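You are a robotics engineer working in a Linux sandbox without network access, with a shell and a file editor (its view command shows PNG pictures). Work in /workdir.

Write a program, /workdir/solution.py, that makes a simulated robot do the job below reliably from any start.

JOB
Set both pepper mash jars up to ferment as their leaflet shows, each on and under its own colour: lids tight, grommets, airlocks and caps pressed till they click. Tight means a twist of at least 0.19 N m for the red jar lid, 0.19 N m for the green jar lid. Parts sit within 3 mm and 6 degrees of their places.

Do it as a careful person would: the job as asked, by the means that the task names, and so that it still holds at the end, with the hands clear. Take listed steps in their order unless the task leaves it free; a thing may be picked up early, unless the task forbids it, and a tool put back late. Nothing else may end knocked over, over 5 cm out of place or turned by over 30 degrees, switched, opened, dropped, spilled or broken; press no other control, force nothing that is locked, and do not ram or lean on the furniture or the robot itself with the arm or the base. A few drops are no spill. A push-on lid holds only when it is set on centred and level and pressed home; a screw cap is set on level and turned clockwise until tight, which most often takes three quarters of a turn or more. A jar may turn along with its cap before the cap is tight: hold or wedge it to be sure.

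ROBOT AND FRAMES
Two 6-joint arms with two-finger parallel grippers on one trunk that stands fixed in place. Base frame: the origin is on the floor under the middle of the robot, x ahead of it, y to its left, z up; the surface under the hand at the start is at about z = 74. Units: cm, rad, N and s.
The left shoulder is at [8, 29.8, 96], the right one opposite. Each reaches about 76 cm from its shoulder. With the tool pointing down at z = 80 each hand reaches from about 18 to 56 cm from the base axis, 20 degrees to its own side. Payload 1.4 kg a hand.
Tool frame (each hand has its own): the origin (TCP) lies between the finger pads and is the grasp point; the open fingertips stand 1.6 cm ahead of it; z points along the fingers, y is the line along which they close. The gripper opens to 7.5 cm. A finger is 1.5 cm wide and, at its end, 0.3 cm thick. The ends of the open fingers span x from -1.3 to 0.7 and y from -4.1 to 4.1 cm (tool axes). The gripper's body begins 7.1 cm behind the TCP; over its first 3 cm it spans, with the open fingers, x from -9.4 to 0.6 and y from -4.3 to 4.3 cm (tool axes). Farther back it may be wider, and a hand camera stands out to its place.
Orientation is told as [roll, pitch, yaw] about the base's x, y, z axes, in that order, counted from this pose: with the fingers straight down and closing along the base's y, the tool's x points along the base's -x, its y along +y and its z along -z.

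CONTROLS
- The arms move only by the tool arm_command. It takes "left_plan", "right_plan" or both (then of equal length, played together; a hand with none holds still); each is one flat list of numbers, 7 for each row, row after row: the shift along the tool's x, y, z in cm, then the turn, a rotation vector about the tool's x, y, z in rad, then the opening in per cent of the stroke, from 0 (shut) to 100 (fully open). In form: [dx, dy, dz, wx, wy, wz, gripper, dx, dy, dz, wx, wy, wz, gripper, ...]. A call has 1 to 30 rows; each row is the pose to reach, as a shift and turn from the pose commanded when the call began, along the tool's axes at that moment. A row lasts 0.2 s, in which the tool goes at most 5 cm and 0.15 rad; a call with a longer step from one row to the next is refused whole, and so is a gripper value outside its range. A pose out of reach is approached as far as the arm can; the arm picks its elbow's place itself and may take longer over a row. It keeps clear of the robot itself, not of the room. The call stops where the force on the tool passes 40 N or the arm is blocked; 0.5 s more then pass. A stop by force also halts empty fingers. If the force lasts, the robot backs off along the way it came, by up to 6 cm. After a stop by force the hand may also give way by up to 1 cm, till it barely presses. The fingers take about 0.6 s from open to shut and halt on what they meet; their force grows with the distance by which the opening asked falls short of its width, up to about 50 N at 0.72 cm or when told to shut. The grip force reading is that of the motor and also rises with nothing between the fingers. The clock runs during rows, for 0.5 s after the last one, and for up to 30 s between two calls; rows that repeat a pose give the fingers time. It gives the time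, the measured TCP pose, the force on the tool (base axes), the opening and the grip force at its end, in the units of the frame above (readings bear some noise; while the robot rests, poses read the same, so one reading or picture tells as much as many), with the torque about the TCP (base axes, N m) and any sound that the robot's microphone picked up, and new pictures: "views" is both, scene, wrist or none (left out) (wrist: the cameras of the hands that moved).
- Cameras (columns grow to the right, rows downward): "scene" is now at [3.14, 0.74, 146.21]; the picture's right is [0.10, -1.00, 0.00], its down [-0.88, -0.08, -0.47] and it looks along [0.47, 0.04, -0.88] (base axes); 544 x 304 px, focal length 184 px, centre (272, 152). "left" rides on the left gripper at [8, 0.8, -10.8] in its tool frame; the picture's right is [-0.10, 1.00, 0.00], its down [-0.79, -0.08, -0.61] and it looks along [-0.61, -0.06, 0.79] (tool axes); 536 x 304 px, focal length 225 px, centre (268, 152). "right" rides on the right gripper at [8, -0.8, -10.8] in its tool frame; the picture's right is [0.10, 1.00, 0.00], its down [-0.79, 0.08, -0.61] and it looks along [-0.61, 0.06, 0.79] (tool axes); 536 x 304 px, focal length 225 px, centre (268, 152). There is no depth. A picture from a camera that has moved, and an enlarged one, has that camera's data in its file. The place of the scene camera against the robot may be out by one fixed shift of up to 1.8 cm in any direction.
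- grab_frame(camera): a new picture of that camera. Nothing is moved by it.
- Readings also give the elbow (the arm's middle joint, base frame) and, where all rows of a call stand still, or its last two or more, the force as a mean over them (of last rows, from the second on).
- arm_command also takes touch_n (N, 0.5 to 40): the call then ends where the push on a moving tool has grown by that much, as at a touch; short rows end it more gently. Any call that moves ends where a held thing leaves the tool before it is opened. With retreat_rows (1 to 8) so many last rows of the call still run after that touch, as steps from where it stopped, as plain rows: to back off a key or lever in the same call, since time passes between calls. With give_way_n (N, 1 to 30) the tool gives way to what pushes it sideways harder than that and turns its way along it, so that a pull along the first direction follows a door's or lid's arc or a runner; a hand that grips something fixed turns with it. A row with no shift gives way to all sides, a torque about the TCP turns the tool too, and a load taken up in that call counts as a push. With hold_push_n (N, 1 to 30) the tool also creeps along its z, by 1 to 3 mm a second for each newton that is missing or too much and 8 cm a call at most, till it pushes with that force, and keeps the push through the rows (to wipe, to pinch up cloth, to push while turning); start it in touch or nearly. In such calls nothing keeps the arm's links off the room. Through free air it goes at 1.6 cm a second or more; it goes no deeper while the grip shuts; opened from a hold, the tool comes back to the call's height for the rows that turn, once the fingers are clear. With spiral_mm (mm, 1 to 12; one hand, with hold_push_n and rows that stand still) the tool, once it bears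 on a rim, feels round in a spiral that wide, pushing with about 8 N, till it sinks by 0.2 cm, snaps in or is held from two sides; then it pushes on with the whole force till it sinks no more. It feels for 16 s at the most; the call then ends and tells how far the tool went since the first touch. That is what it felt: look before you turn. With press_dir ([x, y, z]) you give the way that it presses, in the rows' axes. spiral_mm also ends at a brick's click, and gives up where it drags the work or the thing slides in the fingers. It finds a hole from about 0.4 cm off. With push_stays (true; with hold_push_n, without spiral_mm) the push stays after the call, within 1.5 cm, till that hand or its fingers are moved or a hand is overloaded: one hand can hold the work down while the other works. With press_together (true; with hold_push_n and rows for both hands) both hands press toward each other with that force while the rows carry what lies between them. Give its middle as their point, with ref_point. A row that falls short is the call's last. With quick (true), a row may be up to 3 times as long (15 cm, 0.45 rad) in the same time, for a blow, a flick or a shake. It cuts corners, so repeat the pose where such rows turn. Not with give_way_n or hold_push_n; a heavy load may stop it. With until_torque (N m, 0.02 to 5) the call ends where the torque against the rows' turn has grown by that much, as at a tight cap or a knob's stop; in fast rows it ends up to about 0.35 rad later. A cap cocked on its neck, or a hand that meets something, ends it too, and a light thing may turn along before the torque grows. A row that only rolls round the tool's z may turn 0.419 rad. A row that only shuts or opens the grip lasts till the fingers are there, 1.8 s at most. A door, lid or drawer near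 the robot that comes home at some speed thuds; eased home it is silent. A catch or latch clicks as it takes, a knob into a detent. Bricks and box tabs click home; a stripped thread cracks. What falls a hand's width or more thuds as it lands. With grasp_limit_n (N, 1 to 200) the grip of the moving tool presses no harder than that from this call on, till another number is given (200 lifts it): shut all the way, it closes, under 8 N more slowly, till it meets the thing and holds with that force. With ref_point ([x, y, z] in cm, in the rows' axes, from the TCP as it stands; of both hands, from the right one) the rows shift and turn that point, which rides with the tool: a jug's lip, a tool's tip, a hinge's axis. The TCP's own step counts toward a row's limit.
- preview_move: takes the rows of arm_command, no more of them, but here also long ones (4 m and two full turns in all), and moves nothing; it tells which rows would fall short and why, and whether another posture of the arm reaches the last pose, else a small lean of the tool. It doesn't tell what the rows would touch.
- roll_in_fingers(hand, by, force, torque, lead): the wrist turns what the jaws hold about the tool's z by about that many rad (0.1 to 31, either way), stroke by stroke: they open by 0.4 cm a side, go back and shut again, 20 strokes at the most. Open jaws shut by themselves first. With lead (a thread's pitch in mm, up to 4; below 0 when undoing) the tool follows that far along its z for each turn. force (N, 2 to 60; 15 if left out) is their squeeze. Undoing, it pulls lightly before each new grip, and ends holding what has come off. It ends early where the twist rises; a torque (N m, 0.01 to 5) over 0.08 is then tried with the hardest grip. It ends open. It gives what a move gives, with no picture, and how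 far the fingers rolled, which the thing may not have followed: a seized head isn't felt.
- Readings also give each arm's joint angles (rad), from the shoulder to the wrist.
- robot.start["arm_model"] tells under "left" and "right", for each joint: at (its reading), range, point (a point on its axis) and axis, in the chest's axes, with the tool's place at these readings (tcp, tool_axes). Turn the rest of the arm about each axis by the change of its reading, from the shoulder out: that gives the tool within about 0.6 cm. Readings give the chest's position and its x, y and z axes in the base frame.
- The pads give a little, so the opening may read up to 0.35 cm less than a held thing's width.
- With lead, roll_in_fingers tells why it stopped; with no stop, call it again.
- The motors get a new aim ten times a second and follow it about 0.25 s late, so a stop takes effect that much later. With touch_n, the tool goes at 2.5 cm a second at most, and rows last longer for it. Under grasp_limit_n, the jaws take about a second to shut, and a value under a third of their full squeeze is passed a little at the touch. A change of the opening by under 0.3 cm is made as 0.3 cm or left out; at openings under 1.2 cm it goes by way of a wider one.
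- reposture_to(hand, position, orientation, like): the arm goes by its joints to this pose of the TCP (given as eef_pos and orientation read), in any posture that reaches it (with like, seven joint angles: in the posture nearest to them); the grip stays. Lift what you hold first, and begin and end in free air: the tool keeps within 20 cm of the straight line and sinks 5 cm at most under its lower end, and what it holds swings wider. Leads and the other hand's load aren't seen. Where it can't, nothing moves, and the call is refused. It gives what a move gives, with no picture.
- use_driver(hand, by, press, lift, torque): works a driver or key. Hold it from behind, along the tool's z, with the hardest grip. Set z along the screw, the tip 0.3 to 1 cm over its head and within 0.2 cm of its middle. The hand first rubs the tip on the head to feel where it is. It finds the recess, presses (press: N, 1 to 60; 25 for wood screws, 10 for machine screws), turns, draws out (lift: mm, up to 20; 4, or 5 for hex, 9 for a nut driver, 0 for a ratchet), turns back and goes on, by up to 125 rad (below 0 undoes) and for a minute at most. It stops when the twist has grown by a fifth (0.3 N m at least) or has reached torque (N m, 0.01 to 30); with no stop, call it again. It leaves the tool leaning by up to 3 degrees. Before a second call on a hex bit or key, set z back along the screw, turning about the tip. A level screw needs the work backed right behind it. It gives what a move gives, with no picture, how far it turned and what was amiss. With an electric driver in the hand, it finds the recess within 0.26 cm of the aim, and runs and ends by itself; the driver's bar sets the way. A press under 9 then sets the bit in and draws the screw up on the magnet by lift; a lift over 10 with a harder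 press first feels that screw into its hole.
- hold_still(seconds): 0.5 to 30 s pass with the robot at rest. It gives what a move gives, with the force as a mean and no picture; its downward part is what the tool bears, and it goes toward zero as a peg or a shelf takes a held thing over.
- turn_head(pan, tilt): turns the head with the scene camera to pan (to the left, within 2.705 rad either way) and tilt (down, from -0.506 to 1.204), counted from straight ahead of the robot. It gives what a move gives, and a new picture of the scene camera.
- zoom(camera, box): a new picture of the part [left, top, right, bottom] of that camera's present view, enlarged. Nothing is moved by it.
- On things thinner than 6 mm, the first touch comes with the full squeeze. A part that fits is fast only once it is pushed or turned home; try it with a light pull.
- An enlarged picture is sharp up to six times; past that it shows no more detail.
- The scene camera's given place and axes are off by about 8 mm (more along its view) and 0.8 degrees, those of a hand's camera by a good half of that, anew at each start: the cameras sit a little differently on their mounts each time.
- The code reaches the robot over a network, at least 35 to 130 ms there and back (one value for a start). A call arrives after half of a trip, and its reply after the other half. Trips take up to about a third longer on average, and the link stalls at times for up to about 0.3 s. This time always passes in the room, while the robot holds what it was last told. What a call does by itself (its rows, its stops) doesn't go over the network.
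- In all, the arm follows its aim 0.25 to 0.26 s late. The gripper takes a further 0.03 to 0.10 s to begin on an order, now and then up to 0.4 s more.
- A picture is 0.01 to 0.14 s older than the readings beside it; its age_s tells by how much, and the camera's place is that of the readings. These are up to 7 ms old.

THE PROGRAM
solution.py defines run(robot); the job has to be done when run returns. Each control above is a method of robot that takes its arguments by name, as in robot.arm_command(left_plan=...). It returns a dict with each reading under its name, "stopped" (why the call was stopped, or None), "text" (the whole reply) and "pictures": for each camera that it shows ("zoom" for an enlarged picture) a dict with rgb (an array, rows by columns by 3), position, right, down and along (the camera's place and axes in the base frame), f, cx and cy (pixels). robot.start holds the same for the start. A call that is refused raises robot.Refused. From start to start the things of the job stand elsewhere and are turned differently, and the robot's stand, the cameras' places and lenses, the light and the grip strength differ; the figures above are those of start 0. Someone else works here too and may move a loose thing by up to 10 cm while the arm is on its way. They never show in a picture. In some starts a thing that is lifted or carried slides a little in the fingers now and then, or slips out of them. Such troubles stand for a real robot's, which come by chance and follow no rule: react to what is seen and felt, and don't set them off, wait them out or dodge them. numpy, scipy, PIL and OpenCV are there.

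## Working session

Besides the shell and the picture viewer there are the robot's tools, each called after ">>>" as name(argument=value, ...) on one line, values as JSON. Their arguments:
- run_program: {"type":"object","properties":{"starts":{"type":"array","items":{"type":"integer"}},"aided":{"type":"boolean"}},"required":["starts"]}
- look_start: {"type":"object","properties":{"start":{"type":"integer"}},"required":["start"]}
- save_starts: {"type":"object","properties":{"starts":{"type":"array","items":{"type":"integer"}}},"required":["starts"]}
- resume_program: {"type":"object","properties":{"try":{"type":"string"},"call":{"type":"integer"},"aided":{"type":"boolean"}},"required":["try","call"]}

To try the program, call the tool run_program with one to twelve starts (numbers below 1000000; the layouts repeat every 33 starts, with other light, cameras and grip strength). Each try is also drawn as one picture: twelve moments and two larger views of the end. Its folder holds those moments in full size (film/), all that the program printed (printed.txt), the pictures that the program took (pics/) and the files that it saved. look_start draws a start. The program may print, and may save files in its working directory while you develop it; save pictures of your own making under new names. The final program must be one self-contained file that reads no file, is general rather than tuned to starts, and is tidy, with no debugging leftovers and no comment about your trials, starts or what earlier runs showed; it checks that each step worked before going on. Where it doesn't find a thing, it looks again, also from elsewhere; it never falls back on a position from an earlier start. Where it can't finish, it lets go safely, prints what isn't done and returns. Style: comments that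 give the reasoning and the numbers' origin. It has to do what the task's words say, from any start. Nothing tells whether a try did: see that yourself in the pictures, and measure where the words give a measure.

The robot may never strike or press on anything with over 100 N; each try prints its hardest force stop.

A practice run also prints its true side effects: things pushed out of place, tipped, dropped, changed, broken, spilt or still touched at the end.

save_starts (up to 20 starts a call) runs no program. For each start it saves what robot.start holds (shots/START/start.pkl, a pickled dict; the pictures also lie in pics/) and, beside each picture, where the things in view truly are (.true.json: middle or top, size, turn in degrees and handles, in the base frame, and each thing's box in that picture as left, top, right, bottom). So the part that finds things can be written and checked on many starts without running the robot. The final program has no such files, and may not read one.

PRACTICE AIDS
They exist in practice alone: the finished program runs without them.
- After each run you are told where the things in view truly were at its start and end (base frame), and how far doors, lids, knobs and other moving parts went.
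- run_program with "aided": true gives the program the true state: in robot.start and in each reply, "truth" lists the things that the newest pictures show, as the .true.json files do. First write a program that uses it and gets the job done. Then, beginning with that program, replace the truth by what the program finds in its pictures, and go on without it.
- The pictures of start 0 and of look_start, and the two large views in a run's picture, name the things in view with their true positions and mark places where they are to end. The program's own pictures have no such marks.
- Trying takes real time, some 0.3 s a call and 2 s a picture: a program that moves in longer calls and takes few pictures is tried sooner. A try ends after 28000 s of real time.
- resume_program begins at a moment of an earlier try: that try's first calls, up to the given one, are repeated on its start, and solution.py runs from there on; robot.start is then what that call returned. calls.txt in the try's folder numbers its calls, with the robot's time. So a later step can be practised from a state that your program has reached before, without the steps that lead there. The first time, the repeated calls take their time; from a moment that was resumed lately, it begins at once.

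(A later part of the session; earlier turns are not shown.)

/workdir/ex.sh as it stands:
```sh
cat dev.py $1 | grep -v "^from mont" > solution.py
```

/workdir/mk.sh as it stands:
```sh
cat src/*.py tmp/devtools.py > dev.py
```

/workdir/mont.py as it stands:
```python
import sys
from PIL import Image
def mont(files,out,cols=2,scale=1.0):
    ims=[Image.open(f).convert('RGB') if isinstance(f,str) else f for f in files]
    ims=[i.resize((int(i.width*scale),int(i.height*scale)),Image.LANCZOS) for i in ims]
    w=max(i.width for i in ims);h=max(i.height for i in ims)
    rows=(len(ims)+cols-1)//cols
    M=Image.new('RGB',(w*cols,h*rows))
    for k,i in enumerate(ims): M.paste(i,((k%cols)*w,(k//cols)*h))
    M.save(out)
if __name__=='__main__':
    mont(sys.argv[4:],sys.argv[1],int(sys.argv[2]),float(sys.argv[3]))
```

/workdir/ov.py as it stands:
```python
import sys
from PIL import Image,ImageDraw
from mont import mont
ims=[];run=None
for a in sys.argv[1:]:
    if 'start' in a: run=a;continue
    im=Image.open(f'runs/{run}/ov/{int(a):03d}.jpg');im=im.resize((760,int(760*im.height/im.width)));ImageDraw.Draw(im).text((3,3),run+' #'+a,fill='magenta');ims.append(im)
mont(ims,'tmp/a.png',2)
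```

>>> run_program(starts=[4,5,8,13,1,3], aided=true)

```text
start 4: the program ran to its end; ended at 1001 s after 898 calls; force stops 0; side effects: none; picture: runs/021_start4/film.png
truly, at the start (base frame, cm): jar stand middle [53.9, 3.6, 75.6], turned -91.0 degrees; red mash jar middle [58.1, 24.0, 78.6], turned -89.0 degrees; glass weight middle [32.5, 24.5, 75.1], turned -92.0 degrees; white airlock bell middle [40.3, 8.4, 75.5], turned -103.0 degrees; green mash jar middle [46.6, -14.6, 78.6], turned -70.0 degrees; glass weight middle [30.2, -12.6, 75.1], turned -148.0 degrees; white airlock bell middle [37.1, -11.7, 75.5], turned 173.0 degrees; red jar lid middle [46.3, 23.6, 74.9], turned -33.0 degrees; red grommet middle [44.1, 2.6, 74.8], turned 3.0 degrees; red airlock middle [45.8, 34.7, 75.7], turned 129.0 degrees; red airlock cap middle [28.4, 38.1, 74.8], turned -49.0 degrees; green jar lid middle [39.9, -5.0, 74.9], turned 89.0 degrees; green grommet middle [35.3, 1.8, 74.8], turned -1.0 degrees; green airlock middle [28.8, -20.3, 75.7], turned 127.0 degrees; green airlock cap middle [28.9, 5.7, 74.8], turned 93.0 degrees; airlock rack middle [54.0, 33.5, 75.2], turned -90.0 degrees
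truly, at the end (base frame, cm): jar stand middle [53.9, 3.6, 75.6], turned -91.0 degrees; red mash jar middle [54.7, 9.3, 79.8], turned -92.0 degrees; glass weight middle [54.4, 9.4, 82.1], turned -93.0 degrees; green mash jar middle [54.5, -2.2, 79.8], turned -93.0 degrees; glass weight middle [54.5, -2.2, 82.1], turned -106.0 degrees; white airlock bell middle [37.1, -11.7, 75.5], turned 173.0 degrees; red jar lid middle [54.7, 9.3, 83.9], turned -174.0 degrees; red grommet middle [54.7, 9.3, 85.0], turned 7.0 degrees; red airlock middle [54.7, 9.3, 87.5], turned 161.0 degrees; red airlock cap middle [54.7, 9.3, 90.8], turned -149.0 degrees; green jar lid middle [54.5, -2.2, 83.9], turned -21.0 degrees; green grommet middle [54.5, -2.2, 85.0], turned 29.0 degrees; green airlock middle [30.6, -19.7, 75.7], turned -154.0 degrees; green airlock cap middle [28.9, 5.7, 74.8], turned 93.0 degrees
green grommet: stopped in row 7 (left hand): the held thing left the tool; the commanded pose is now the measured one
green airlock: the fingers missed the green airlock
green airlock: the fingers missed the green airlock
green airlock: the fingers missed the green airlock
green airlock: the fingers missed the green airlock
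red cap: the red cap doesn't go in
red cap: the red cap doesn't go in
red cap: the red cap doesn't sit right
red cap: the red cap hasn't clicked
Not done: the airlock of the green jar
Not done: the bell of the green jar
Not done: the cap of the red jar
Not done: the cap of the green jar

start 5: the program ran to its end; ended at 681 s after 601 calls; force stops 0; side effects: none; picture: runs/021_start5/film.png
truly, at the start (base frame, cm): jar stand middle [49.4, 4.4, 75.6], turned -93.0 degrees; red mash jar middle [38.7, 36.0, 78.6], turned -115.0 degrees; glass weight middle [46.9, 25.9, 75.1], turned -129.0 degrees; white airlock bell middle [67.8, 27.1, 75.5], turned 179.0 degrees; green mash jar middle [49.8, -12.9, 78.6], turned -93.0 degrees; glass weight middle [42.0, -21.9, 75.1], turned 88.0 degrees; white airlock bell middle [31.3, -10.8, 75.5], turned 45.0 degrees; red jar lid middle [33.5, 24.7, 74.9], turned 87.0 degrees; red grommet middle [38.4, 17.7, 74.8], turned -166.0 degrees; red airlock middle [59.3, 13.5, 75.7], turned 121.0 degrees; red airlock cap middle [36.1, 9.7, 74.8], turned 129.0 degrees; green jar lid middle [41.0, -13.3, 74.9], turned 115.0 degrees; green grommet middle [36.7, -5.6, 74.8], turned -80.0 degrees; green airlock middle [48.9, -19.4, 75.7], turned 159.0 degrees; green airlock cap middle [32.0, -19.9, 74.8], turned -68.0 degrees; airlock rack middle [54.0, 33.5, 75.2], turned -90.0 degrees
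truly, at the end (base frame, cm): jar stand middle [49.4, 4.4, 75.6], turned -93.0 degrees; red mash jar middle [50.2, 10.2, 79.8], turned 175.0 degrees; glass weight middle [50.4, 10.1, 82.1], turned -147.0 degrees; white airlock bell middle [67.8, 27.1, 75.5], turned 179.0 degrees; green mash jar middle [49.7, -1.4, 79.8], turned -95.0 degrees; glass weight middle [49.5, -1.3, 82.1], turned 120.0 degrees; red jar lid middle [33.5, 24.7, 74.9], turned 87.0 degrees; red grommet middle [38.4, 17.7, 74.8], turned -166.0 degrees; red airlock middle [59.3, 13.5, 75.7], turned 121.0 degrees; red airlock cap middle [36.1, 9.7, 74.8], turned 129.0 degrees; green jar lid middle [49.7, -1.4, 83.9], turned 13.0 degrees; green grommet middle [49.7, -1.4, 85.0], turned -85.0 degrees; green airlock middle [49.7, -1.4, 87.5], turned 123.0 degrees; green airlock cap middle [49.7, -1.4, 90.7], turned -71.0 degrees
red lid: the fingers missed the red lid
red lid: the fingers missed the red lid
red lid: the fingers missed the red lid
red lid: the fingers missed the red lid
green lid: the green lid is not where it should be
green cap: the green cap doesn't sit right
green cap: the green cap hasn't clicked
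green cap: the green cap hasn't clicked
green cap: the green cap hasn't clicked
Not done: the lid of the red jar
Not done: the grommet of the red jar
Not done: the airlock of the red jar
Not done: the bell of the red jar
Not done: the cap of the red jar
Not done: the cap of the green jar

start 8: the program ran to its end; ended at 565 s after 496 calls; force stops 0; side effects: mash lock red is still touched; picture: runs/021_start8/film.png
truly, at the start (base frame, cm): jar stand middle [50.1, 7.0, 75.6], turned -49.0 degrees; red mash jar middle [49.9, 25.0, 78.6], turned 153.0 degrees; glass weight middle [31.8, 20.1, 75.1], turned -95.0 degrees; white airlock bell middle [40.7, 38.7, 75.5], turned 18.0 degrees; green mash jar middle [53.4, -14.9, 78.6], turned 34.0 degrees; glass weight middle [31.3, 3.0, 75.1], turned -101.0 degrees; white airlock bell middle [44.6, -19.2, 75.5], turned 152.0 degrees; red jar lid middle [39.4, 26.5, 74.9], turned 23.0 degrees; red grommet middle [69.9, 31.0, 74.8], turned 67.0 degrees; red airlock middle [58.6, 29.7, 75.7], turned -97.0 degrees; red airlock cap middle [35.1, 35.2, 74.8], turned -92.0 degrees; green jar lid middle [38.7, -10.9, 74.9], turned 79.0 degrees; green grommet middle [28.7, -5.0, 74.8], turned 117.0 degrees; green airlock middle [62.9, -28.4, 75.7], turned 109.0 degrees; green airlock cap middle [38.8, -22.1, 74.8], turned -178.0 degrees; airlock rack middle [53.9, 33.5, 75.2], turned -91.0 degrees
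truly, at the end (base frame, cm): jar stand middle [50.2, 7.0, 75.6], turned -49.0 degrees; red mash jar middle [46.8, 11.8, 79.8], turned 129.0 degrees; glass weight middle [46.7, 11.7, 82.1], turned -73.0 degrees; white airlock bell middle [40.7, 38.7, 75.5], turned 18.0 degrees; green mash jar middle [54.4, 3.0, 79.8], turned 38.0 degrees; glass weight middle [54.4, 3.2, 82.1], turned -76.0 degrees; white airlock bell middle [44.6, -19.2, 75.5], turned 152.0 degrees; red jar lid middle [46.8, 11.8, 83.9], turned -107.0 degrees; red grommet middle [46.8, 11.8, 85.0], turned 12.0 degrees; red airlock middle [58.1, 29.5, 81.7], turned -96.0 degrees; red airlock cap middle [35.1, 35.2, 74.8], turned -92.0 degrees; green jar lid middle [54.4, 3.0, 83.9], turned -36.0 degrees; green grommet middle [54.4, 3.0, 85.0], turned 152.0 degrees; green airlock middle [62.9, -28.4, 75.7], turned 109.0 degrees; green airlock cap middle [38.8, -22.1, 74.8], turned -178.0 degrees; airlock rack middle [53.9, 33.5, 75.2], turned -91.0 degrees
red airlock: there is no place to put the red airlock down

start 13: the program ran to its end; ended at 588 s after 514 calls; force stops 0; side effects: none; picture: runs/021_start13/film.png
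truly, at the start (base frame, cm): jar stand middle [57.9, 4.7, 75.6], turned -97.0 degrees; red mash jar middle [52.8, 22.0, 78.6], turned -11.0 degrees; glass weight middle [50.6, 36.7, 75.1], turned 22.0 degrees; white airlock bell middle [48.1, 4.6, 75.5], turned 7.0 degrees; green mash jar middle [67.7, -21.9, 78.6], turned -137.0 degrees; glass weight middle [51.4, -21.8, 75.1], turned -122.0 degrees; white airlock bell middle [60.7, -10.7, 75.5], turned 1.0 degrees; red jar lid middle [61.9, 25.5, 74.9], turned 72.0 degrees; red grommet middle [45.1, 33.0, 74.8], turned 172.0 degrees; red airlock middle [38.2, 40.6, 75.7], turned 123.0 degrees; red airlock cap middle [37.6, 28.6, 74.8], turned 135.0 degrees; green jar lid middle [43.4, 14.3, 74.9], turned 53.0 degrees; green grommet middle [38.6, -3.9, 74.8], turned 94.0 degrees; green airlock middle [41.7, -23.5, 75.7], turned 90.0 degrees; green airlock cap middle [51.9, -11.8, 74.8], turned -127.0 degrees; airlock rack middle [59.0, 33.5, 75.2], turned -90.0 degrees
truly, at the end (base frame, cm): jar stand middle [57.9, 4.7, 75.6], turned -97.0 degrees; red mash jar middle [59.2, 10.5, 79.8], turned -7.0 degrees; glass weight middle [59.0, 10.5, 82.1], turned -3.0 degrees; white airlock bell middle [48.1, 4.6, 75.5], turned 7.0 degrees; green mash jar middle [57.8, -1.1, 79.8], turned -98.0 degrees; glass weight middle [57.8, -0.9, 82.1], turned -101.0 degrees; white airlock bell middle [57.8, -1.2, 88.7], turned 4.0 degrees; red jar lid middle [61.9, 25.5, 74.9], turned 72.0 degrees; red airlock middle [38.2, 40.6, 75.7], turned 123.0 degrees; red airlock cap middle [37.6, 28.6, 74.8], turned 135.0 degrees; green jar lid middle [57.8, -1.1, 83.9], turned -100.0 degrees; green grommet middle [57.8, -1.1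, 85.0], turned 74.0 degrees; green airlock middle [57.8, -1.1, 87.5], turned -151.0 degrees; green airlock cap middle [57.8, -1.1, 90.9], turned -134.0 degrees
red jar: the hand can't get at the place of the red jar
green weight: the green jar is not where it should be
green weight: no room for the right hand
green weight: no room for the right hand
green weight: no room for the right hand
red lid: the red lid is out of reach
red lid: the red lid is out of reach
red lid: the red lid is out of reach
red lid: the red lid is out of reach
green cap: the green cap doesn't sit right
green cap: the green cap hasn't clicked
green cap: the green cap hasn't clicked
green cap: the green cap hasn't clicked
Not done: the weight of the green jar
Not done: the lid of the red jar
Not done: the grommet of the red jar
Not done: the airlock of the red jar
Not done: the bell of the red jar
Not done: the cap of the red jar
Not done: the cap of the green jar

start 1: the program ran to its end; ended at 366 s after 318 calls; force stops 0; side effects: mash lid red is still touched; picture: runs/021_start1/film.png
truly, at the start (base frame, cm): jar stand middle [50.4, 10.0, 75.6], turned -90.0 degrees; red mash jar middle [45.0, 42.5, 78.6], turned -30.0 degrees; glass weight middle [49.8, 30.0, 75.1], turned -74.0 degrees; white airlock bell middle [39.2, 8.7, 75.5], turned -26.0 degrees; green mash jar middle [50.3, -6.6, 78.6], turned -149.0 degrees; glass weight middle [39.0, 2.1, 75.1], turned 131.0 degrees; white airlock bell middle [33.2, -5.8, 75.5], turned -101.0 degrees; red jar lid middle [31.0, 5.4, 74.9], turned -171.0 degrees; red grommet middle [60.0, 12.8, 74.8], turned 67.0 degrees; red airlock middle [35.3, 30.6, 75.7], turned -98.0 degrees; red airlock cap middle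 [32.1, 44.2, 74.8], turned 80.0 degrees; green jar lid middle [39.4, -11.6, 74.9], turned 93.0 degrees; green grommet middle [64.9, -6.4, 74.8], turned -128.0 degrees; green airlock middle [43.2, -13.9, 75.7], turned -29.0 degrees; green airlock cap middle [32.2, -12.7, 74.8], turned -69.0 degrees; airlock rack middle [53.8, -19.1, 75.2], turned -91.0 degrees
truly, at the end (base frame, cm): jar stand middle [50.4, 10.0, 75.6], turned -90.0 degrees; red mash jar middle [51.8, 15.3, 82.1], turned 29.0 degrees; glass weight middle [52.7, 15.8, 84.2], turned 28.0 degrees; white airlock bell middle [39.2, 8.7, 75.5], turned -26.0 degrees; green mash jar middle [50.9, 4.3, 79.8], turned -180.0 degrees; glass weight middle [51.2, 4.3, 82.1], turned 174.0 degrees; white airlock bell middle [33.2, -5.8, 75.5], turned -101.0 degrees; red jar lid middle [53.0, 15.9, 86.0], turned -152.0 degrees; red grommet middle [60.0, 12.8, 74.8], turned 67.0 degrees; red airlock middle [35.3, 30.6, 75.7], turned -98.0 degrees; green jar lid middle [39.4, -11.6, 74.9], turned 93.0 degrees; green grommet middle [64.9, -6.4, 74.8], turned -128.0 degrees; green airlock middle [43.2, -13.9, 75.7], turned -29.0 degrees; green airlock cap middle [32.2, -12.7, 74.8], turned -69.0 degrees; airlock leaflet middle [73.6, 20.0, 87.3], turned -91.0 degrees; airlock rack middle [54.0, 38.5, 75.2], turned -90.0 degrees
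red lid: the red lid doesn't sit right
red lid: the red jar is not where it should be

start 3: the program ran to its end; ended at 674 s after 663 calls; force stops 0; side effects: mash lid red is still touched; mash lid green is still touched; picture: runs/021_start3/film.png
truly, at the start (base frame, cm): jar stand middle [63.1, 9.8, 75.6], turned -94.0 degrees; red mash jar middle [80.0, 40.8, 78.6], turned 142.0 degrees; glass weight middle [53.0, 42.4, 75.1], turned 119.0 degrees; white airlock bell middle [50.3, 35.9, 75.5], turned -79.0 degrees; green mash jar middle [41.8, 19.1, 78.6], turned 18.0 degrees; glass weight middle [49.6, 6.3, 75.1], turned 158.0 degrees; white airlock bell middle [67.1, -11.3, 75.5], turned -35.0 degrees; red jar lid middle [50.8, 21.1, 74.9], turned 148.0 degrees; red grommet middle [43.5, 35.4, 74.8], turned 100.0 degrees; red airlock middle [67.8, 27.2, 75.7], turned 112.0 degrees; red airlock cap middle [56.0, 32.1, 74.8], turned 83.0 degrees; green jar lid middle [51.3, -8.9, 74.9], turned -177.0 degrees; green grommet middle [53.3, 13.9, 74.8], turned 130.0 degrees; green airlock middle [44.7, -18.2, 75.7], turned 35.0 degrees; green airlock cap middle [44.1, -10.6, 74.8], turned -65.0 degrees; airlock rack middle [64.0, 38.5, 75.2], turned -90.0 degrees
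truly, at the end (base frame, cm): jar stand middle [59.7, 10.6, 75.6], turned -89.0 degrees; red mash jar middle [47.9, 4.4, 78.6], turned 78.0 degrees; glass weight middle [60.5, 5.1, 82.1], turned 89.0 degrees; green mash jar middle [60.5, 4.9, 79.8], turned 1.0 degrees; glass weight middle [48.1, 4.4, 80.9], turned 163.0 degrees; white airlock bell middle [67.1, -11.3, 75.5], turned -35.0 degrees; red jar lid middle [47.9, 4.4, 82.7], turned 11.0 degrees; red grommet middle [43.5, 35.4, 74.8], turned 100.0 degrees; red airlock middle [67.8, 27.2, 75.7], turned 112.0 degrees; red airlock cap middle [56.0, 32.1, 74.8], turned 83.0 degrees; green jar lid middle [49.5, 6.7, 82.7], turned 154.0 degrees; green airlock middle [44.7, -18.2, 75.7], turned 35.0 degrees; green airlock cap middle [44.1, -10.6, 74.8], turned -65.0 degrees; airlock rack middle [64.0, -18.5, 75.2], turned -90.0 degrees; airlock leaflet middle [85.8, 8.3, 87.3], turned -95.0 degrees; airlock rack middle [64.0, 38.5, 75.2], turned -90.0 degrees
red jar: the red jar is not where it should be
red lid: the red lid doesn't sit right
red lid: the red lid doesn't sit right
red lid: the red lid doesn't sit right
red lid: the red lid doesn't go in
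green lid: the green lid doesn't go in
```

```bash
cd /workdir
cut -c1-170 runs/021_start4/log.txt | sed -n 1,400p | grep -v "^  look" | head -150
```

```text
survey #4 t6 missing []
== red jar t6 call 12
  pick red jar [60.17 24.52 78.57] left [ 1. 25.  1.  1.] w 4.84 #4
    picked gap 4.75 hold err [ 0.11 -0.02 -0.22 -0.01  1.1   1.13] t29
  at seat left lean 24 gap 4.75 stroke 0 r 53
  sunk(aim 2, 6) False t49 est [0.05 0.01] z 2.34 tilt 0.4  
== green jar t54 call 47
  pick green jar [ 46.72 -13.92  78.55] left [ 0.98 35.    1.    1.  ] w 4.84 #13
    picked gap 4.81 hold err [-0.06  0.08 -0.13  0.31 -0.35  0.27] t66
  at seat left lean 35 gap 4.81 stroke 0 r 58
  sunk(aim 0, 3) True t78 est [-0.01 -0.1 ] z 2.24 tilt 0.5  
== red weight t84 call 74
  pick weight [32.42 25.   75.03] left [ 1. 20.  1.  1.] w 1.44 #20
    picked gap 1.32 hold err [ 0.09 -0.02  0.01 -0.09 -0.62  0.18] t95
  at seat left lean 21 gap 1.32 stroke 0 r 52
  sunk(aim 0, 2) True t108 est [-0.19  0.09] z 8.19 tilt 0.8  
== green weight t112 call 100
  pick weight [ 30.27 -12.24  75.07] left [ 0.97 30.    0.98  1.  ] w 1.44 #27
    picked gap 1.32 hold err [ 0.02 -0.   -0.02  0.7  -0.75  0.02] t126
  at seat left lean 29 gap 1.32 stroke 0 r 58
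  sunk(aim 0, 2) True t137 est [-0.13  0.15] z 8.18 tilt 0.8  
== red lid t142 call 127
  pick red lid [46.12 24.12 74.69] left [ 0.99 25.    0.99  0.99] w 5.56 #34
    picked gap 5.44 hold err [-0.01 -0.    0.1  -0.07  0.01 -0.02] t154
  at seat left lean 25 gap 5.44 stroke 108 r 52
  sunk(aim 0, 2) True t166 est [-0.04  0.07] z 8.29 tilt 0.6  
    twist 17 13 13 13 11 8 14 10 9 12 13 9 12 9 z 8.17
    twist 9 13 9 10 9 10 13 12 13 13 14 14 12 23 z 8.10
    twist 10 17 13 13 14 14 8 13 12 14 18 16 15 13 z 7.99
    twist 15 14 16 13 9 15 14 12 10 13 13 18 10 14 z 7.85
    twist 10 10 14 13 13 3 11 16 11 18 15 26 33 35 z 7.85
    twist 29 41 41 44 z 7.82
== green lid t287 call 253
  pick green lid [39.85 -4.62 74.72] left [ 0.97 30.    0.97  0.99] w 5.56 #46
    picked gap 5.48 hold err [ 0.01 -0.06 -0.01 -0.45  0.36  0.13] t301
  at seat left lean 30 gap 5.48 stroke 66 r 58
  sunk(aim 0, 6) False t318 est [0.02 0.06] z 8.47 tilt 0.1  
    twist 17 15 13 8 8 14 16 16 16 z 8.33
    twist 12 16 16 16 9 10 14 17 13 z 8.17
    twist 14 9 12 16 14 17 12 14 21 z 8.10
    twist 13 12 6 10 15 11 13 13 10 z 8.09
    twist 16 11 12 12 14 14 12 18 14 z 8.00
    twist 17 14 14 9 15 11 12 15 10 z 7.89
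    twist 11 12 16 12 14 12 13 16 16 z 7.83
    twist 13 3 8 14 13 16 10 18 21 z 7.68
    twist 35 37 31 39 43 47 z 7.80
== red grommet t459 call 401
  pick red grommet [44.05  3.07 74.64] left [ 0.97 20.    0.96  0.99] w 2.38 #61
    picked gap 2.18 hold err [-0.16  0.06 -0.12 -0.35 -0.41  0.16] t470
  at seat left lean 20 gap 2.18 stroke 0 r 52
  sunk(aim 0, 6) False t487 est [ 0.04 -0.02] z 1.33 tilt 0.5  
  at seat left lean 25 gap 3.65 stroke 0 r 52
  sunk(aim 3, 2) True t499 est [ 0.01 -0.05] z 1.50 tilt 1.0  
    push 8 z 1.19
    push 17 z 1.23
   [508] heard snap
    push 22 z 1.08
== green grommet t510 call 444
  pick green grommet [35.24  2.24 74.65] left [ 0.99 30.    1.    0.99] w 2.38 #69
    picked gap 1.95 hold err [-0.04  0.05  0.08 -1.1   0.1   0.07] t522
  at seat left lean 31 gap 1.95 stroke 0 r 58
   [524] heard thud
   [524] STOP stopped in row 7 (left hand): the held thing left the tool; the commanded pose is now the measured one
TROUBLE stopped in row 7 (left hand): the held thing left the tool; the commanded pose is now the measured one #72 call 457 ['bring', 'travel', 'follow', 'move', 'send', 
survey #74 t530 missing []
== green grommet t530 call 466
  pick green grommet [34.71  2.51 74.75] left [ 1.35 30.    1.    1.  ] w 2.38 #74
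    picked gap 1.89 hold err [ 0.04  0.    0.06 -0.88  0.02 -0.13] t546
  at seat left lean 31 gap 1.89 stroke 0 r 58
  sunk(aim 0, 5) False t564 est [-0.08  0.06] z 1.42 tilt 0.8  
  at seat left lean 30 gap 3.72 stroke 0 r 58
  sunk(aim 2, 2) True t574 est [-0.01  0.05] z 1.44 tilt 0.3  
    push 8 z 1.31
    push 17 z 1.28
   [583] heard snap
    push 22 z 1.24
== red airlock t584 call 509
  pick red airlock [45.63 35.23 75.46] left [ 0.65 75.    0.93  1.  ] w 3.25 #82
    picked gap 3.25 hold err [ 0.09  0.01  0.06  0.16 -0.51  0.05] t596
  at seat left lean 76 gap 3.25 stroke 0 r 52
  sunk(aim 0, 6) False t614 est [-0.05  0.07] z 0.55 tilt 1.1  
    push 8 z -0.11
    push 8 z -0.12
   [623] heard snap
    push 17 z -0.25
== green airlock t626 call 540
  pick green airlock [ 28.85 -19.95  75.6 ] right [ 0.93 70.    1.    1.  ] w 3.25 #89
TROUBLE the fingers missed the green airlock #92 call 561 ['bring', 'fetch', 'pick_up', 'pick_up', 'close_on']
survey #94 t660 missing []
== green airlock t660 call 568
  pick green airlock [ 28.66 -20.06  75.6 ] right [ 1.27 65.    1.    1.  ] w 3.25 #94
TROUBLE the fingers missed the green airlock #96 call 587 ['bring', 'fetch', 'pick_up', 'pick_up', 'close_on']
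survey #98 t686 missing []
== green airlock t686 call 594
  pick green airlock [ 28.51 -20.14  75.62] right [ 1.58 75.    1.    0.99] w 3.25 #98
TROUBLE the fingers missed the green airlock #100 call 613 ['bring', 'fetch', 'pick_up', 'pick_up', 'close_on']
survey #102 t713 missing []
== green airlock t713 call 620
  pick green airlock [ 28.5  -20.15  75.61] right [ 1.97 70.    1.    0.99] w 3.25 #102
TROUBLE the fingers missed the green airlock #104 call 638 ['bring', 'fetch', 'pick_up', 'pick_up', 'close_on']
survey #106 t746 missing []
== red bell t746 call 646
  pick bell [39.95  8.55 75.33] left [ 0.99 25.    1.    0.99] w 2.22 #106
    picked gap 2.1 hold err [-0.09  0.05  0.03 -0.91  0.29 -0.09] t762
  at seat left lean 25 gap 2.1 stroke 0 r 53
  sunk(aim 0, 3) True t774 est [-0.28  0.15] z 5.79 tilt 1.5  
== red cap t778 call 674
  pick red cap [28.01 38.34 74.62] left [ 0.91 35.    0.93  0.99] w 3.94 #114
    picked gap 3.91 hold err [ 0.03  0.14  0.05 -0.09 -0.23 -0.31] t793
  at seat left lean 35 gap 3.91 stroke 0 r 53
  sunk(aim 0, 1) False t802 est [0.27 0.06] z 6.80 tilt 0.7  
  sunk(aim 0, 1) False t804 est [0.19 0.07] z 6.70 tilt 0.7  
  sunk(aim 0, 2) False t812 est [0.27 0.04] z 6.70 tilt 0.5  
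  sunk(aim 0, 2) False t819 est [ 0.33 -0.01] z 6.70 tilt 0.4  
  sunk(aim 0, 2) False t826 est [0.11 0.15] z 6.63 tilt 0.4  
  sunk(aim 0, 1) False t830 est [ 0.09 -0.09] z 6.71 tilt 0.8  
TROUBLE the red cap doesn't go in #131 call 726 ['bring']
survey #134 t846 missing []
== red cap t846 call 742
  pick red cap [34.55 17.76 74.77] left [ 1.35 35.    1.    0.99] w 3.94 #134
    picked gap 3.89 hold err [ 0.02 -0.02  0.08  0.46 -0.44 -0.2 ] t859
  at seat left lean 35 gap 3.89 stroke 0 r 53
  sunk(aim 0, 2) False t870 est [ 0.33 -0.02] z 6.71 tilt 0.3  
  sunk(aim 0, 2) False t875 est [ 0.29 -0.01] z 6.70 tilt 0.1  
  sunk(aim 0, 2) False t882 est [ 0.18 -0.  ] z 6.65 tilt 0.3  
  sunk(aim 0, 2) False t887 est [ 0.34 -0.01] z 6.67 tilt 0.2  
  sunk(aim 0, 2) False t892 est [0.29 0.02] z 6.68 tilt 0.1  
  sunk(aim 0, 2) False t900 est [ 0.38 -0.12] z 6.70 tilt 0.4  
TROUBLE the red cap doesn't go in #151 call 799 ['bring']
survey #154 t915 missing []
== red cap t915 call 815
  pick red cap [34.28 12.74 74.77] left [ 1.77 25.    1.    0.99] w 3.94 #154
    picked gap 3.93 hold err [ 0.01 -0.01  0.08  0.37 -0.22 -0.14] t930
  at seat left lean 25 gap 3.93 stroke 0 r 53
  sunk(aim 0, 2) False t942 est [0.17 0.04] z 6.60 tilt 0.6  
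  sunk(aim 0, 6) False t951 est [-0.06  0.07] z 6.13 tilt 1.5  
  at seat left lean 25 gap 5.23 stroke 0 r 53
   [960] heard snap
  sunk(aim 1, 4) True t963 est [-0.02  0.07] z 6.15 tilt 0.5  
TROUBLE the red cap doesn't sit right #164 call 862 ['check']
survey #166 t970 missing []
== red cap t970 call 870
  at seat left lean 25 gap 1.32 stroke 0 r 53
  sunk(aim 1, 1) True t978 est [-0.01  0.07] z 6.12 tilt 0.4  
    push 8 z 6.10
    push 17 z 6.14
    push 22 z 6.07
    push 27 z 6.13
   [992] STOP stopped in row 8 (left hand): the arm was blocked (hand on something outside); the commanded pose is now the measured one
    push 32 z 6.14
```

```bash
cd /workdir; sed -n '/== red bell/,$p' runs/021_start4/log.txt | cut -c1-150 | grep "look" | awk 'NR<16 || NR>38'; ./py ov.py 021_start4 91 92 120 121 160 163
```

```text
  look t766 est [ 0.04 -0.18] z 8.21 tilt 1.0 | true [ 0.1 -0.3] z 8.10 tilt 0/0 #110 met 0.92 0.69
  look t767 est [ 0.08 -0.01] z 7.08 tilt 0.3 | true [ 0.2 -0.1] z 7.00 tilt 1/0 #111 met 0.94 0.65
  look t769 est [ 0.1  -0.02] z 7.14 tilt 0.5 | true [ 0.2 -0.1] z 7.00 tilt 1/0 #112 met 0.93 0.74
  look t770 est [ 0.15 -0.03] z 7.14 tilt 0.7 | true [ 0.2 -0.1] z 7.00 tilt 1/0 #113 met 0.94 0.73
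  look t778 est [0.1  0.02] z 2.80 tilt 0.0 | true [0.1 0. ] z 3.10 tilt 0/0 #114 met -1.00 0.80
  look t799 est [ 0.35 -0.02] z 8.21 tilt 0.4 | true [ 0.4 -0.1] z 8.10 tilt 1/0 #118 met 0.97 0.77
  look t800 est [0.19 0.08] z 7.01 tilt 0.5 | true [0.3 0. ] z 6.90 tilt 1/0 #119 met 0.97 0.87
  look t803 est [0.17 0.07] z 6.84 tilt 0.6 | true [0.3 0. ] z 6.70 tilt 1/0 #120 met 0.98 0.85
  look t805 est [ 0.23 -0.02] z 6.84 tilt 0.3 | true [ 0.3 -0.1] z 6.70 tilt 1/0 #121 met 0.98 0.91
  look t808 est [ 0.27 -0.04] z 7.19 tilt 1.1 | true [ 0.4 -0.1] z 7.10 tilt 1/0 #122 met 0.97 0.92
  look t809 est [ 0.21 -0.01] z 7.15 tilt 1.0 | true [ 0.3 -0.1] z 7.00 tilt 1/0 #123 met 0.98 0.91
  look t812 est [-0.02  0.11] z 6.74 tilt 2.4 | true [0.1 0. ] z 6.60 tilt 3/0 #124 met 0.97 0.91
  look t815 est [ 0.25 -0.03] z 7.04 tilt 0.7 | true [ 0.3 -0.1] z 6.90 tilt 1/0 #125 met 0.98 0.90
  look t816 est [0.26 0.01] z 7.04 tilt 0.6 | true [0.4 0. ] z 6.90 tilt 1/0 #126 met 0.99 0.89
  look t820 est [0.1  0.15] z 7.05 tilt 1.3 | true [0.2 0.1] z 6.90 tilt 2/0 #127 met 0.97 0.91
  look t958 est [-0.02  0.07] z 6.04 tilt 0.5 | true [0.1 0. ] z 6.00 tilt 0/0 #163 met 0.89 0.95
  look t965 est [-0.02  0.08] z 6.04 tilt 0.6 | true [0.1 0. ] z 6.00 tilt 0/0 #164 met 0.89 0.93
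  look t975 est [-0.01  0.07] z 6.03 tilt 0.4 | true [0.1 0. ] z 6.00 tilt 0/0 #167 met 0.88 0.91
```

View /workdir/tmp/a.png

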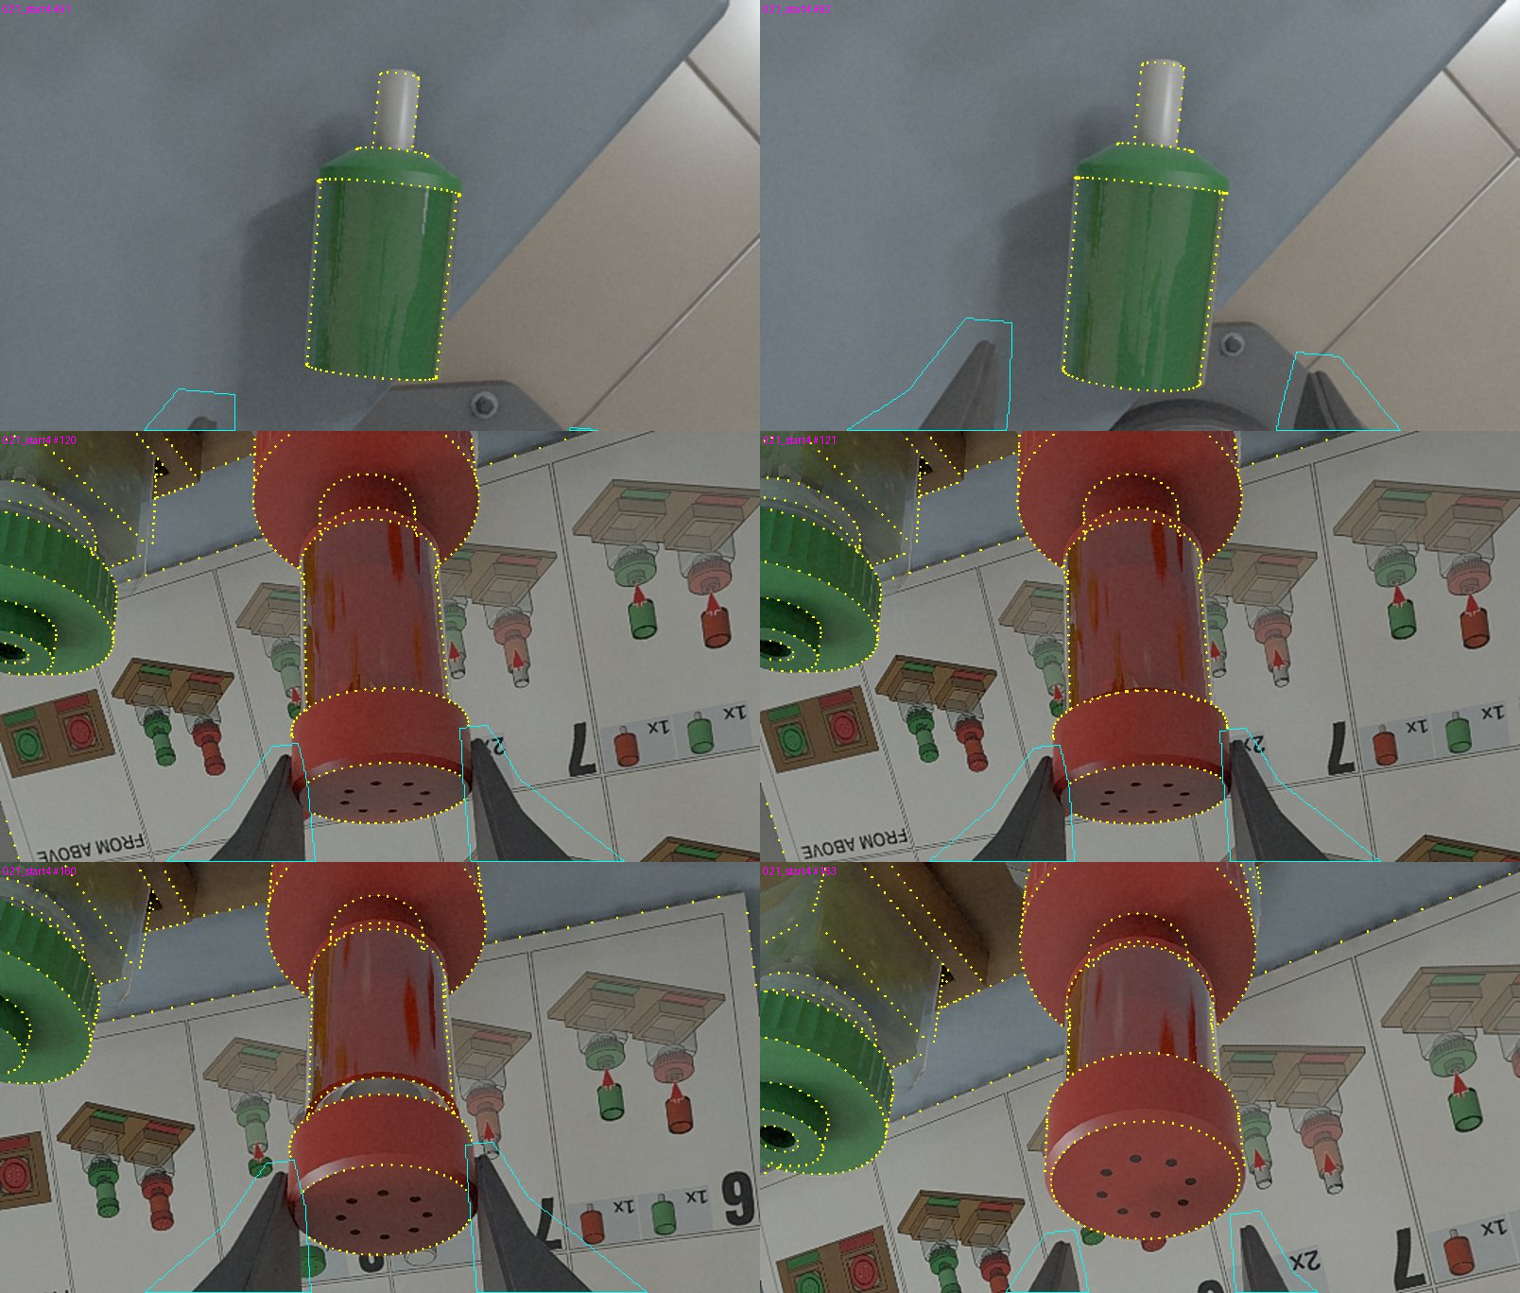

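```bash
cd /workdir; cat tmp/mv.py | head -20; ./py tmp/mv.py 021_start4 628 652 | cut -c1-200 | head -30; grep -n "^55[0-9]\|^56[01]" runs/021_start4/calls.txt | cut -c1-220 | head -14
```

```text
import sys
from dev import *
run,t0,t1=sys.argv[1],float(sys.argv[2]),float(sys.argv[3])
f=lambda v:' '.join('%4d'%x for x in np.round(v*1000))
for m in load_moves(run):
    if t0<=m['t']<=t1:
        a=m['aims'][-1]
        print('%5.1f %s n%2d'%(m['t'],'RL'[m['side']>0],len(m['aims'])),'da',f(a-m['a0']),'| dq',f(m['read']-m['r0']),'| lag',f(a-m['read']),'F',np.round(m['F']).astype(int),'z %.2f g%.2f'%(forward(m['read'],m['side'])[2,3],m['gap']),m['who'][0])
630.1 L n13 da -511 -944 -626 2232 -115  -88 | dq -509 -970 -605 2239 -105  -86 | lag    2    9  -14    6   -2    0 F [-1 -1 -5] z 113.22 g4.56 travel
632.7 R n10 da  898  710   79 -283  208  539 | dq  894  689   93 -275  214  533 | lag    2   17  -21   -3   -8    1 F [-3 -4 -1] z 95.89 g7.50 travel
638.3 R n13 da  340  -86  515 -185  273 -1536 | dq  340  -59  485 -179  259 -1524 | lag    2  -11    9   -9    6  -11 F [ 3  2 -1] z 88.53 g5.00 travel
639.9 R n 6 da -103  347  216 -586    2 -103 | dq  -51  117  131 -270    1  -49 | lag  -51  218   94 -324    7  -66 F [-2  1  2] z 83.01 g5.00 travel
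641.2 R n 2 da    1   11  -36  -62   16   10 | dq   -5   22  -20  -73   23   -5 | lag  -44  207   78 -314    0  -51 F [-2 -4  1] z 82.90 g5.00 take_aim
642.2 R n 2 da    4  -13   22   25   -8   -3 | dq    0    0   13   23  -10    0 | lag  -41  194   87 -312    2  -53 F [ 0 -2 -2] z 82.64 g5.00 take_aim
643.2 R n 2 da   -2    3   -6   -8    3    1 | dq    1    0   -3   -4    8    3 | lag  -44  198   84 -316   -3  -56 F [-1 -3 -1] z 82.76 g5.00 take_aim
644.2 R n 2 da    2    0    1    1    0   -1 | dq    0    1    1   -1   -7    2 | lag  -43  197   84 -314    4  -59 F [-2 -2  0] z 82.66 g5.00 take_aim
645.2 R n 2 da    0    0    1    1    0    1 | dq    3   -1    4   -1    7    2 | lag  -46  197   80 -312   -3  -60 F [ 1  0 -1] z 82.67 g5.00 take_aim
646.2 R n 2 da    3    1   -1   -2    1   -1 | dq    1    0    0   -2   -1   -5 | lag  -43  198   80 -312   -1  -56 F [-1 -4 -1] z 82.67 g5.00 take_aim
647.2 R n 2 da    1   -1    0    1   -1    1 | dq    0    0   -1   -1   -2   -2 | lag  -42  197   81 -310    0  -54 F [ 0  1 -1] z 82.66 g5.00 take_aim
648.3 R n 2 da    0    0    0    1    0    0 | dq    1   -1    3    3    1    0 | lag  -43  198   79 -312   -1  -53 F [ 0 -2 -3] z 82.64 g5.00 take_aim
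649.3 R n 2 da    0    1   -1   -2    1    0 | dq    0    1   -3   -5   -1   -2 | lag  -42  198   80 -309    1  -52 F [-1 -3 -1] z 82.65 g5.00 take_aim
650.3 R n 2 da    0   -1    2    3   -1    0 | dq   -1   -1    0    9    1    2 | lag  -41  198   82 -316   -1  -53 F [ 1  3 -2] z 82.69 g5.00 take_aim
651.5 R n 2 da   41 -155  -82  316    1   53 | dq   36  -84 -129  291   -1   43 | lag  -36  127  129 -291    1  -43 F [ 0  1 -1] z 87.57 g5.00 sink
550:550 642.2 s arm_command
551:551 643.2 s arm_command
552:552 644.2 s arm_command
553:553 645.2 s arm_command
554:554 646.2 s arm_command
555:555 647.2 s arm_command
556:556 648.3 s arm_command
557:557 649.3 s arm_command
558:558 650.3 s arm_command
559:559 651.5 s arm_command
560:560 653.5 s arm_command
561:561 654.5 s arm_command
```

```bash
cd /workdir; cut -c1-170 runs/021_start5/log.txt | sed -n '/== red lid/,/== green grommet/p' | grep -v "^  look" | head -50; echo; cut -c1-170 runs/021_start13/log.txt | sed -n '1,/== green lid/p' | head -70
```

```text
== red lid t170 call 155
  pick red lid [33.39 24.6  74.84] left [ 0.99 20.    1.    0.99] w 5.56 #36
TROUBLE the fingers missed the red lid #38 call 173 ['bring', 'fetch', 'pick_up', 'pick_up', 'close_on']
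survey #40 t190 missing []
== red lid t190 call 178
  pick red lid [33.46 24.63 74.79] left [ 1.37 20.    1.    0.99] w 5.56 #40
TROUBLE the fingers missed the red lid #42 call 196 ['bring', 'fetch', 'pick_up', 'pick_up', 'close_on']
survey #44 t212 missing []
== red lid t212 call 202
  pick red lid [33.42 24.59 74.75] left [ 1.77 20.    1.    0.99] w 5.56 #44
TROUBLE the fingers missed the red lid #46 call 220 ['bring', 'fetch', 'pick_up', 'pick_up', 'close_on']
survey #48 t236 missing []
== red lid t236 call 226
  pick red lid [33.44 24.58 74.77] left [ 2.15 15.    1.    0.99] w 5.56 #48
TROUBLE the fingers missed the red lid #50 call 244 ['bring', 'fetch', 'pick_up', 'pick_up', 'close_on']
survey #52 t261 missing []
== green lid t261 call 250
  pick green lid [ 41.2  -13.41  74.79] right [ 0.99 25.    0.99  0.99] w 5.56 #52
TROUBLE the green lid is not where it should be #56 call 259 ['bring', 'fetch', 'pick_up', 'pick_up', 'see', 'see']
survey #58 t276 missing []
== green lid t276 call 266
  pick green lid [ 40.2  -19.86  74.86] right [ 1.37 25.    1.    0.99] w 5.56 #58
    picked gap 5.43 hold err [-0.02  0.02 -0.09  0.38  0.74 -0.02] t290
  at seat right lean 24 gap 5.43 stroke 108 r 51
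  sunk(aim 0, 2) True t300 est [ 0.09 -0.05] z 8.32 tilt 1.1  
    twist 9 8 7 7 11 12 10 9 14 12 12 12 15 10 z 8.25
    twist 15 12 12 14 13 10 10 8 16 14 14 13 18 17 z 8.27
    twist 12 14 8 13 14 16 12 15 9 14 12 15 11 10 z 8.06
    twist 14 13 13 13 9 12 11 14 11 15 16 14 13 9 z 7.94
    twist 12 6 11 12 13 14 10 11 15 12 14 21 30 38 z 7.82
    twist 35 35 47 z 7.83
== green grommet t416 call 388

survey #4 t7 missing []
== red jar t7 call 7
  pick red jar [51.5  21.48 78.58] left [ 1. 25.  1.  1.] w 4.84 #4
    picked gap 4.76 hold err [ 0.05  0.05 -0.11  0.79 -0.04 -0.47] t29
TROUBLE the hand can't get at the place of the red jar #8 call 19 ['bring', 'choose_spin']
survey #11 t45 missing []
== red jar t45 call 32
  pick red jar [ 35.87 -13.42  78.57] left [ 1.36 35.    1.    1.  ] w 4.84 #11
    picked gap 4.76 hold err [-0.03 -0.1  -0.02  0.52 -0.46  0.01] t57
  at seat left lean 34 gap 4.76 stroke 0 r 57
  look t63 est [ 0.09 -0.32] z 4.61 tilt 0.9 | true [ 0.13 -0.28] z 4.50 tilt 1/0 #15 met 0.51 0.90
  look t64 est [-0.05  0.01] z 3.55 tilt 0.2 | true [-0.07  0.02] z 3.50 tilt 1/0 #16 met 0.54 0.91
  look t66 est [ 0.15 -0.04] z 3.54 tilt 0.2 | true [0.13 0.02] z 3.50 tilt 0/0 #17 met 0.52 0.90
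  sunk(aim 0, 3) True t69 est [0.11 0.03] z 2.18 tilt 0.7  
  look t74 est [0.01 0.04] z 1.22 tilt 0.5 | true [0.03 0.02] z 1.20 tilt 0/0 #18 met 0.53 0.88
== green jar t74 call 57
  pick green jar [ 68.18 -21.73  78.51] right [ 0.93 45.    1.    0.99] w 4.84 #18
    picked gap 4.79 hold err [ 0.01 -0.02 -0.    0.65  0.4  -0.55] t91
  at seat right lean 44 gap 4.79 stroke 0 r 59
  look t95 est [-0.08 -0.05] z 4.32 tilt 0.9 | true [-0.06 -0.18] z 4.20 tilt 1/0 #23 met 0.62 0.73
  look t97 est [-0.08 -0.07] z 3.51 tilt 0.6 | true [-0.06 -0.28] z 3.40 tilt 1/0 #24 met 0.62 0.77
  look t98 est [0.11 0.01] z 3.41 tilt 0.2 | true [ 0.04 -0.18] z 3.40 tilt 0/0 #25 met 0.64 0.78
  sunk(aim 0, 5) True t103 est [0.04 0.09] z 2.27 tilt 0.4  
  look t107 est [0.01 0.02] z 1.23 tilt 0.5 | true [-0.06 -0.08] z 1.20 tilt 0/0 #26 met 0.64 0.73
== red weight t107 call 86
  pick weight [50.84 35.76 75.09] left [ 0.96 30.    0.97  0.98] w 1.44 #26
    picked gap 1.33 hold err [-0.06  0.02 -0.    0.31  0.13  0.36] t122
  at seat left lean 30 gap 1.33 stroke 0 r 57
  look t126 est [0.01 0.11] z 11.03 tilt 0.5 | true [-0.2  0.2] z 11.00 tilt 1/0 #30 met 0.72 0.55
  look t128 est [-0.12  0.1 ] z 9.16 tilt 0.9 | true [-0.3  0.2] z 9.10 tilt 1/0 #31 met 0.68 0.55
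  look t131 est [0.03 0.02] z 9.21 tilt 0.5 | true [-0.1  0.1] z 9.20 tilt 0/0 #32 met 0.69 0.53
  sunk(aim 0, 1) True t133 est [-0.05  0.04] z 8.23 tilt 0.5  
  look t138 est [-0.11  0.03] z 5.79 tilt 1.1 | true [-0.2  0.1] z 5.80 tilt 0/0 #33 met 0.77 0.52
== green weight t138 call 111
  pick weight [ 50.46 -22.85  75.04] right [ 0.93 45.    1.    0.99] w 1.44 #33
    picked gap 1.33 hold err [ 0.12  0.02 -0.03 -0.55  0.42  0.02] t153
  at seat right lean 45 gap 1.33 stroke 0 r 58
  look t157 est [-0.02  0.  ] z 10.35 tilt 0.6 | true [-0.1  0. ] z 10.20 tilt 1/0 #37 met 0.70 0.54
  look t159 est [-0.09 -0.09] z 9.11 tilt 0.7 | true [-0.1 -0.1] z 9.00 tilt 1/0 #38 met 0.75 0.61
  look t161 est [ 0.05 -0.02] z 9.26 tilt 0.3 | true [0. 0.] z 9.10 tilt 1/0 #39 met 0.74 0.56
  sunk(aim 0, 2) True t164 est [-0.14 -0.11] z 8.25 tilt 1.3  
TROUBLE the green jar is not where it should be #41 call 138 ['check', 'look', 'see', 'see']
survey #43 t171 missing []
== green weight t171 call 143
  pick weight [57.43 -2.15 81.83] right [ 1.38 35.    1.    0.99] w 1.44 #43
TROUBLE no room for the right hand #44 call 146 ['bring', 'fetch', 'pick_up', 'pick_up', 'travel']
survey #46 t180 missing []
== green weight t180 call 151
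  pick weight [57.32 -2.14 81.96] right [ 1.77 30.    1.    1.  ] w 1.44 #46
TROUBLE no room for the right hand #47 call 154 ['bring', 'fetch', 'pick_up', 'pick_up', 'travel']
survey #49 t189 missing []
== green weight t189 call 159
  pick weight [57.31 -2.16 81.96] right [ 2.09 35.    1.    1.  ] w 1.44 #49
TROUBLE no room for the right hand #50 call 162 ['bring', 'fetch', 'pick_up', 'pick_up', 'travel']
survey #52 t198 missing []
== red lid t198 call 167
TROUBLE the red lid is out of reach #52 call 167 ['bring', 'fetch', 'plan_move']
survey #54 t198 missing []
== red lid t198 call 171
TROUBLE the red lid is out of reach #54 call 171 ['bring', 'fetch', 'plan_move']
survey #56 t198 missing []
== red lid t198 call 175
TROUBLE the red lid is out of reach #56 call 175 ['bring', 'fetch', 'plan_move']
survey #58 t198 missing []
== red lid t198 call 179
TROUBLE the red lid is out of reach #58 call 179 ['bring', 'fetch', 'plan_move']
survey #60 t198 missing []
== green lid t198 call 183
```

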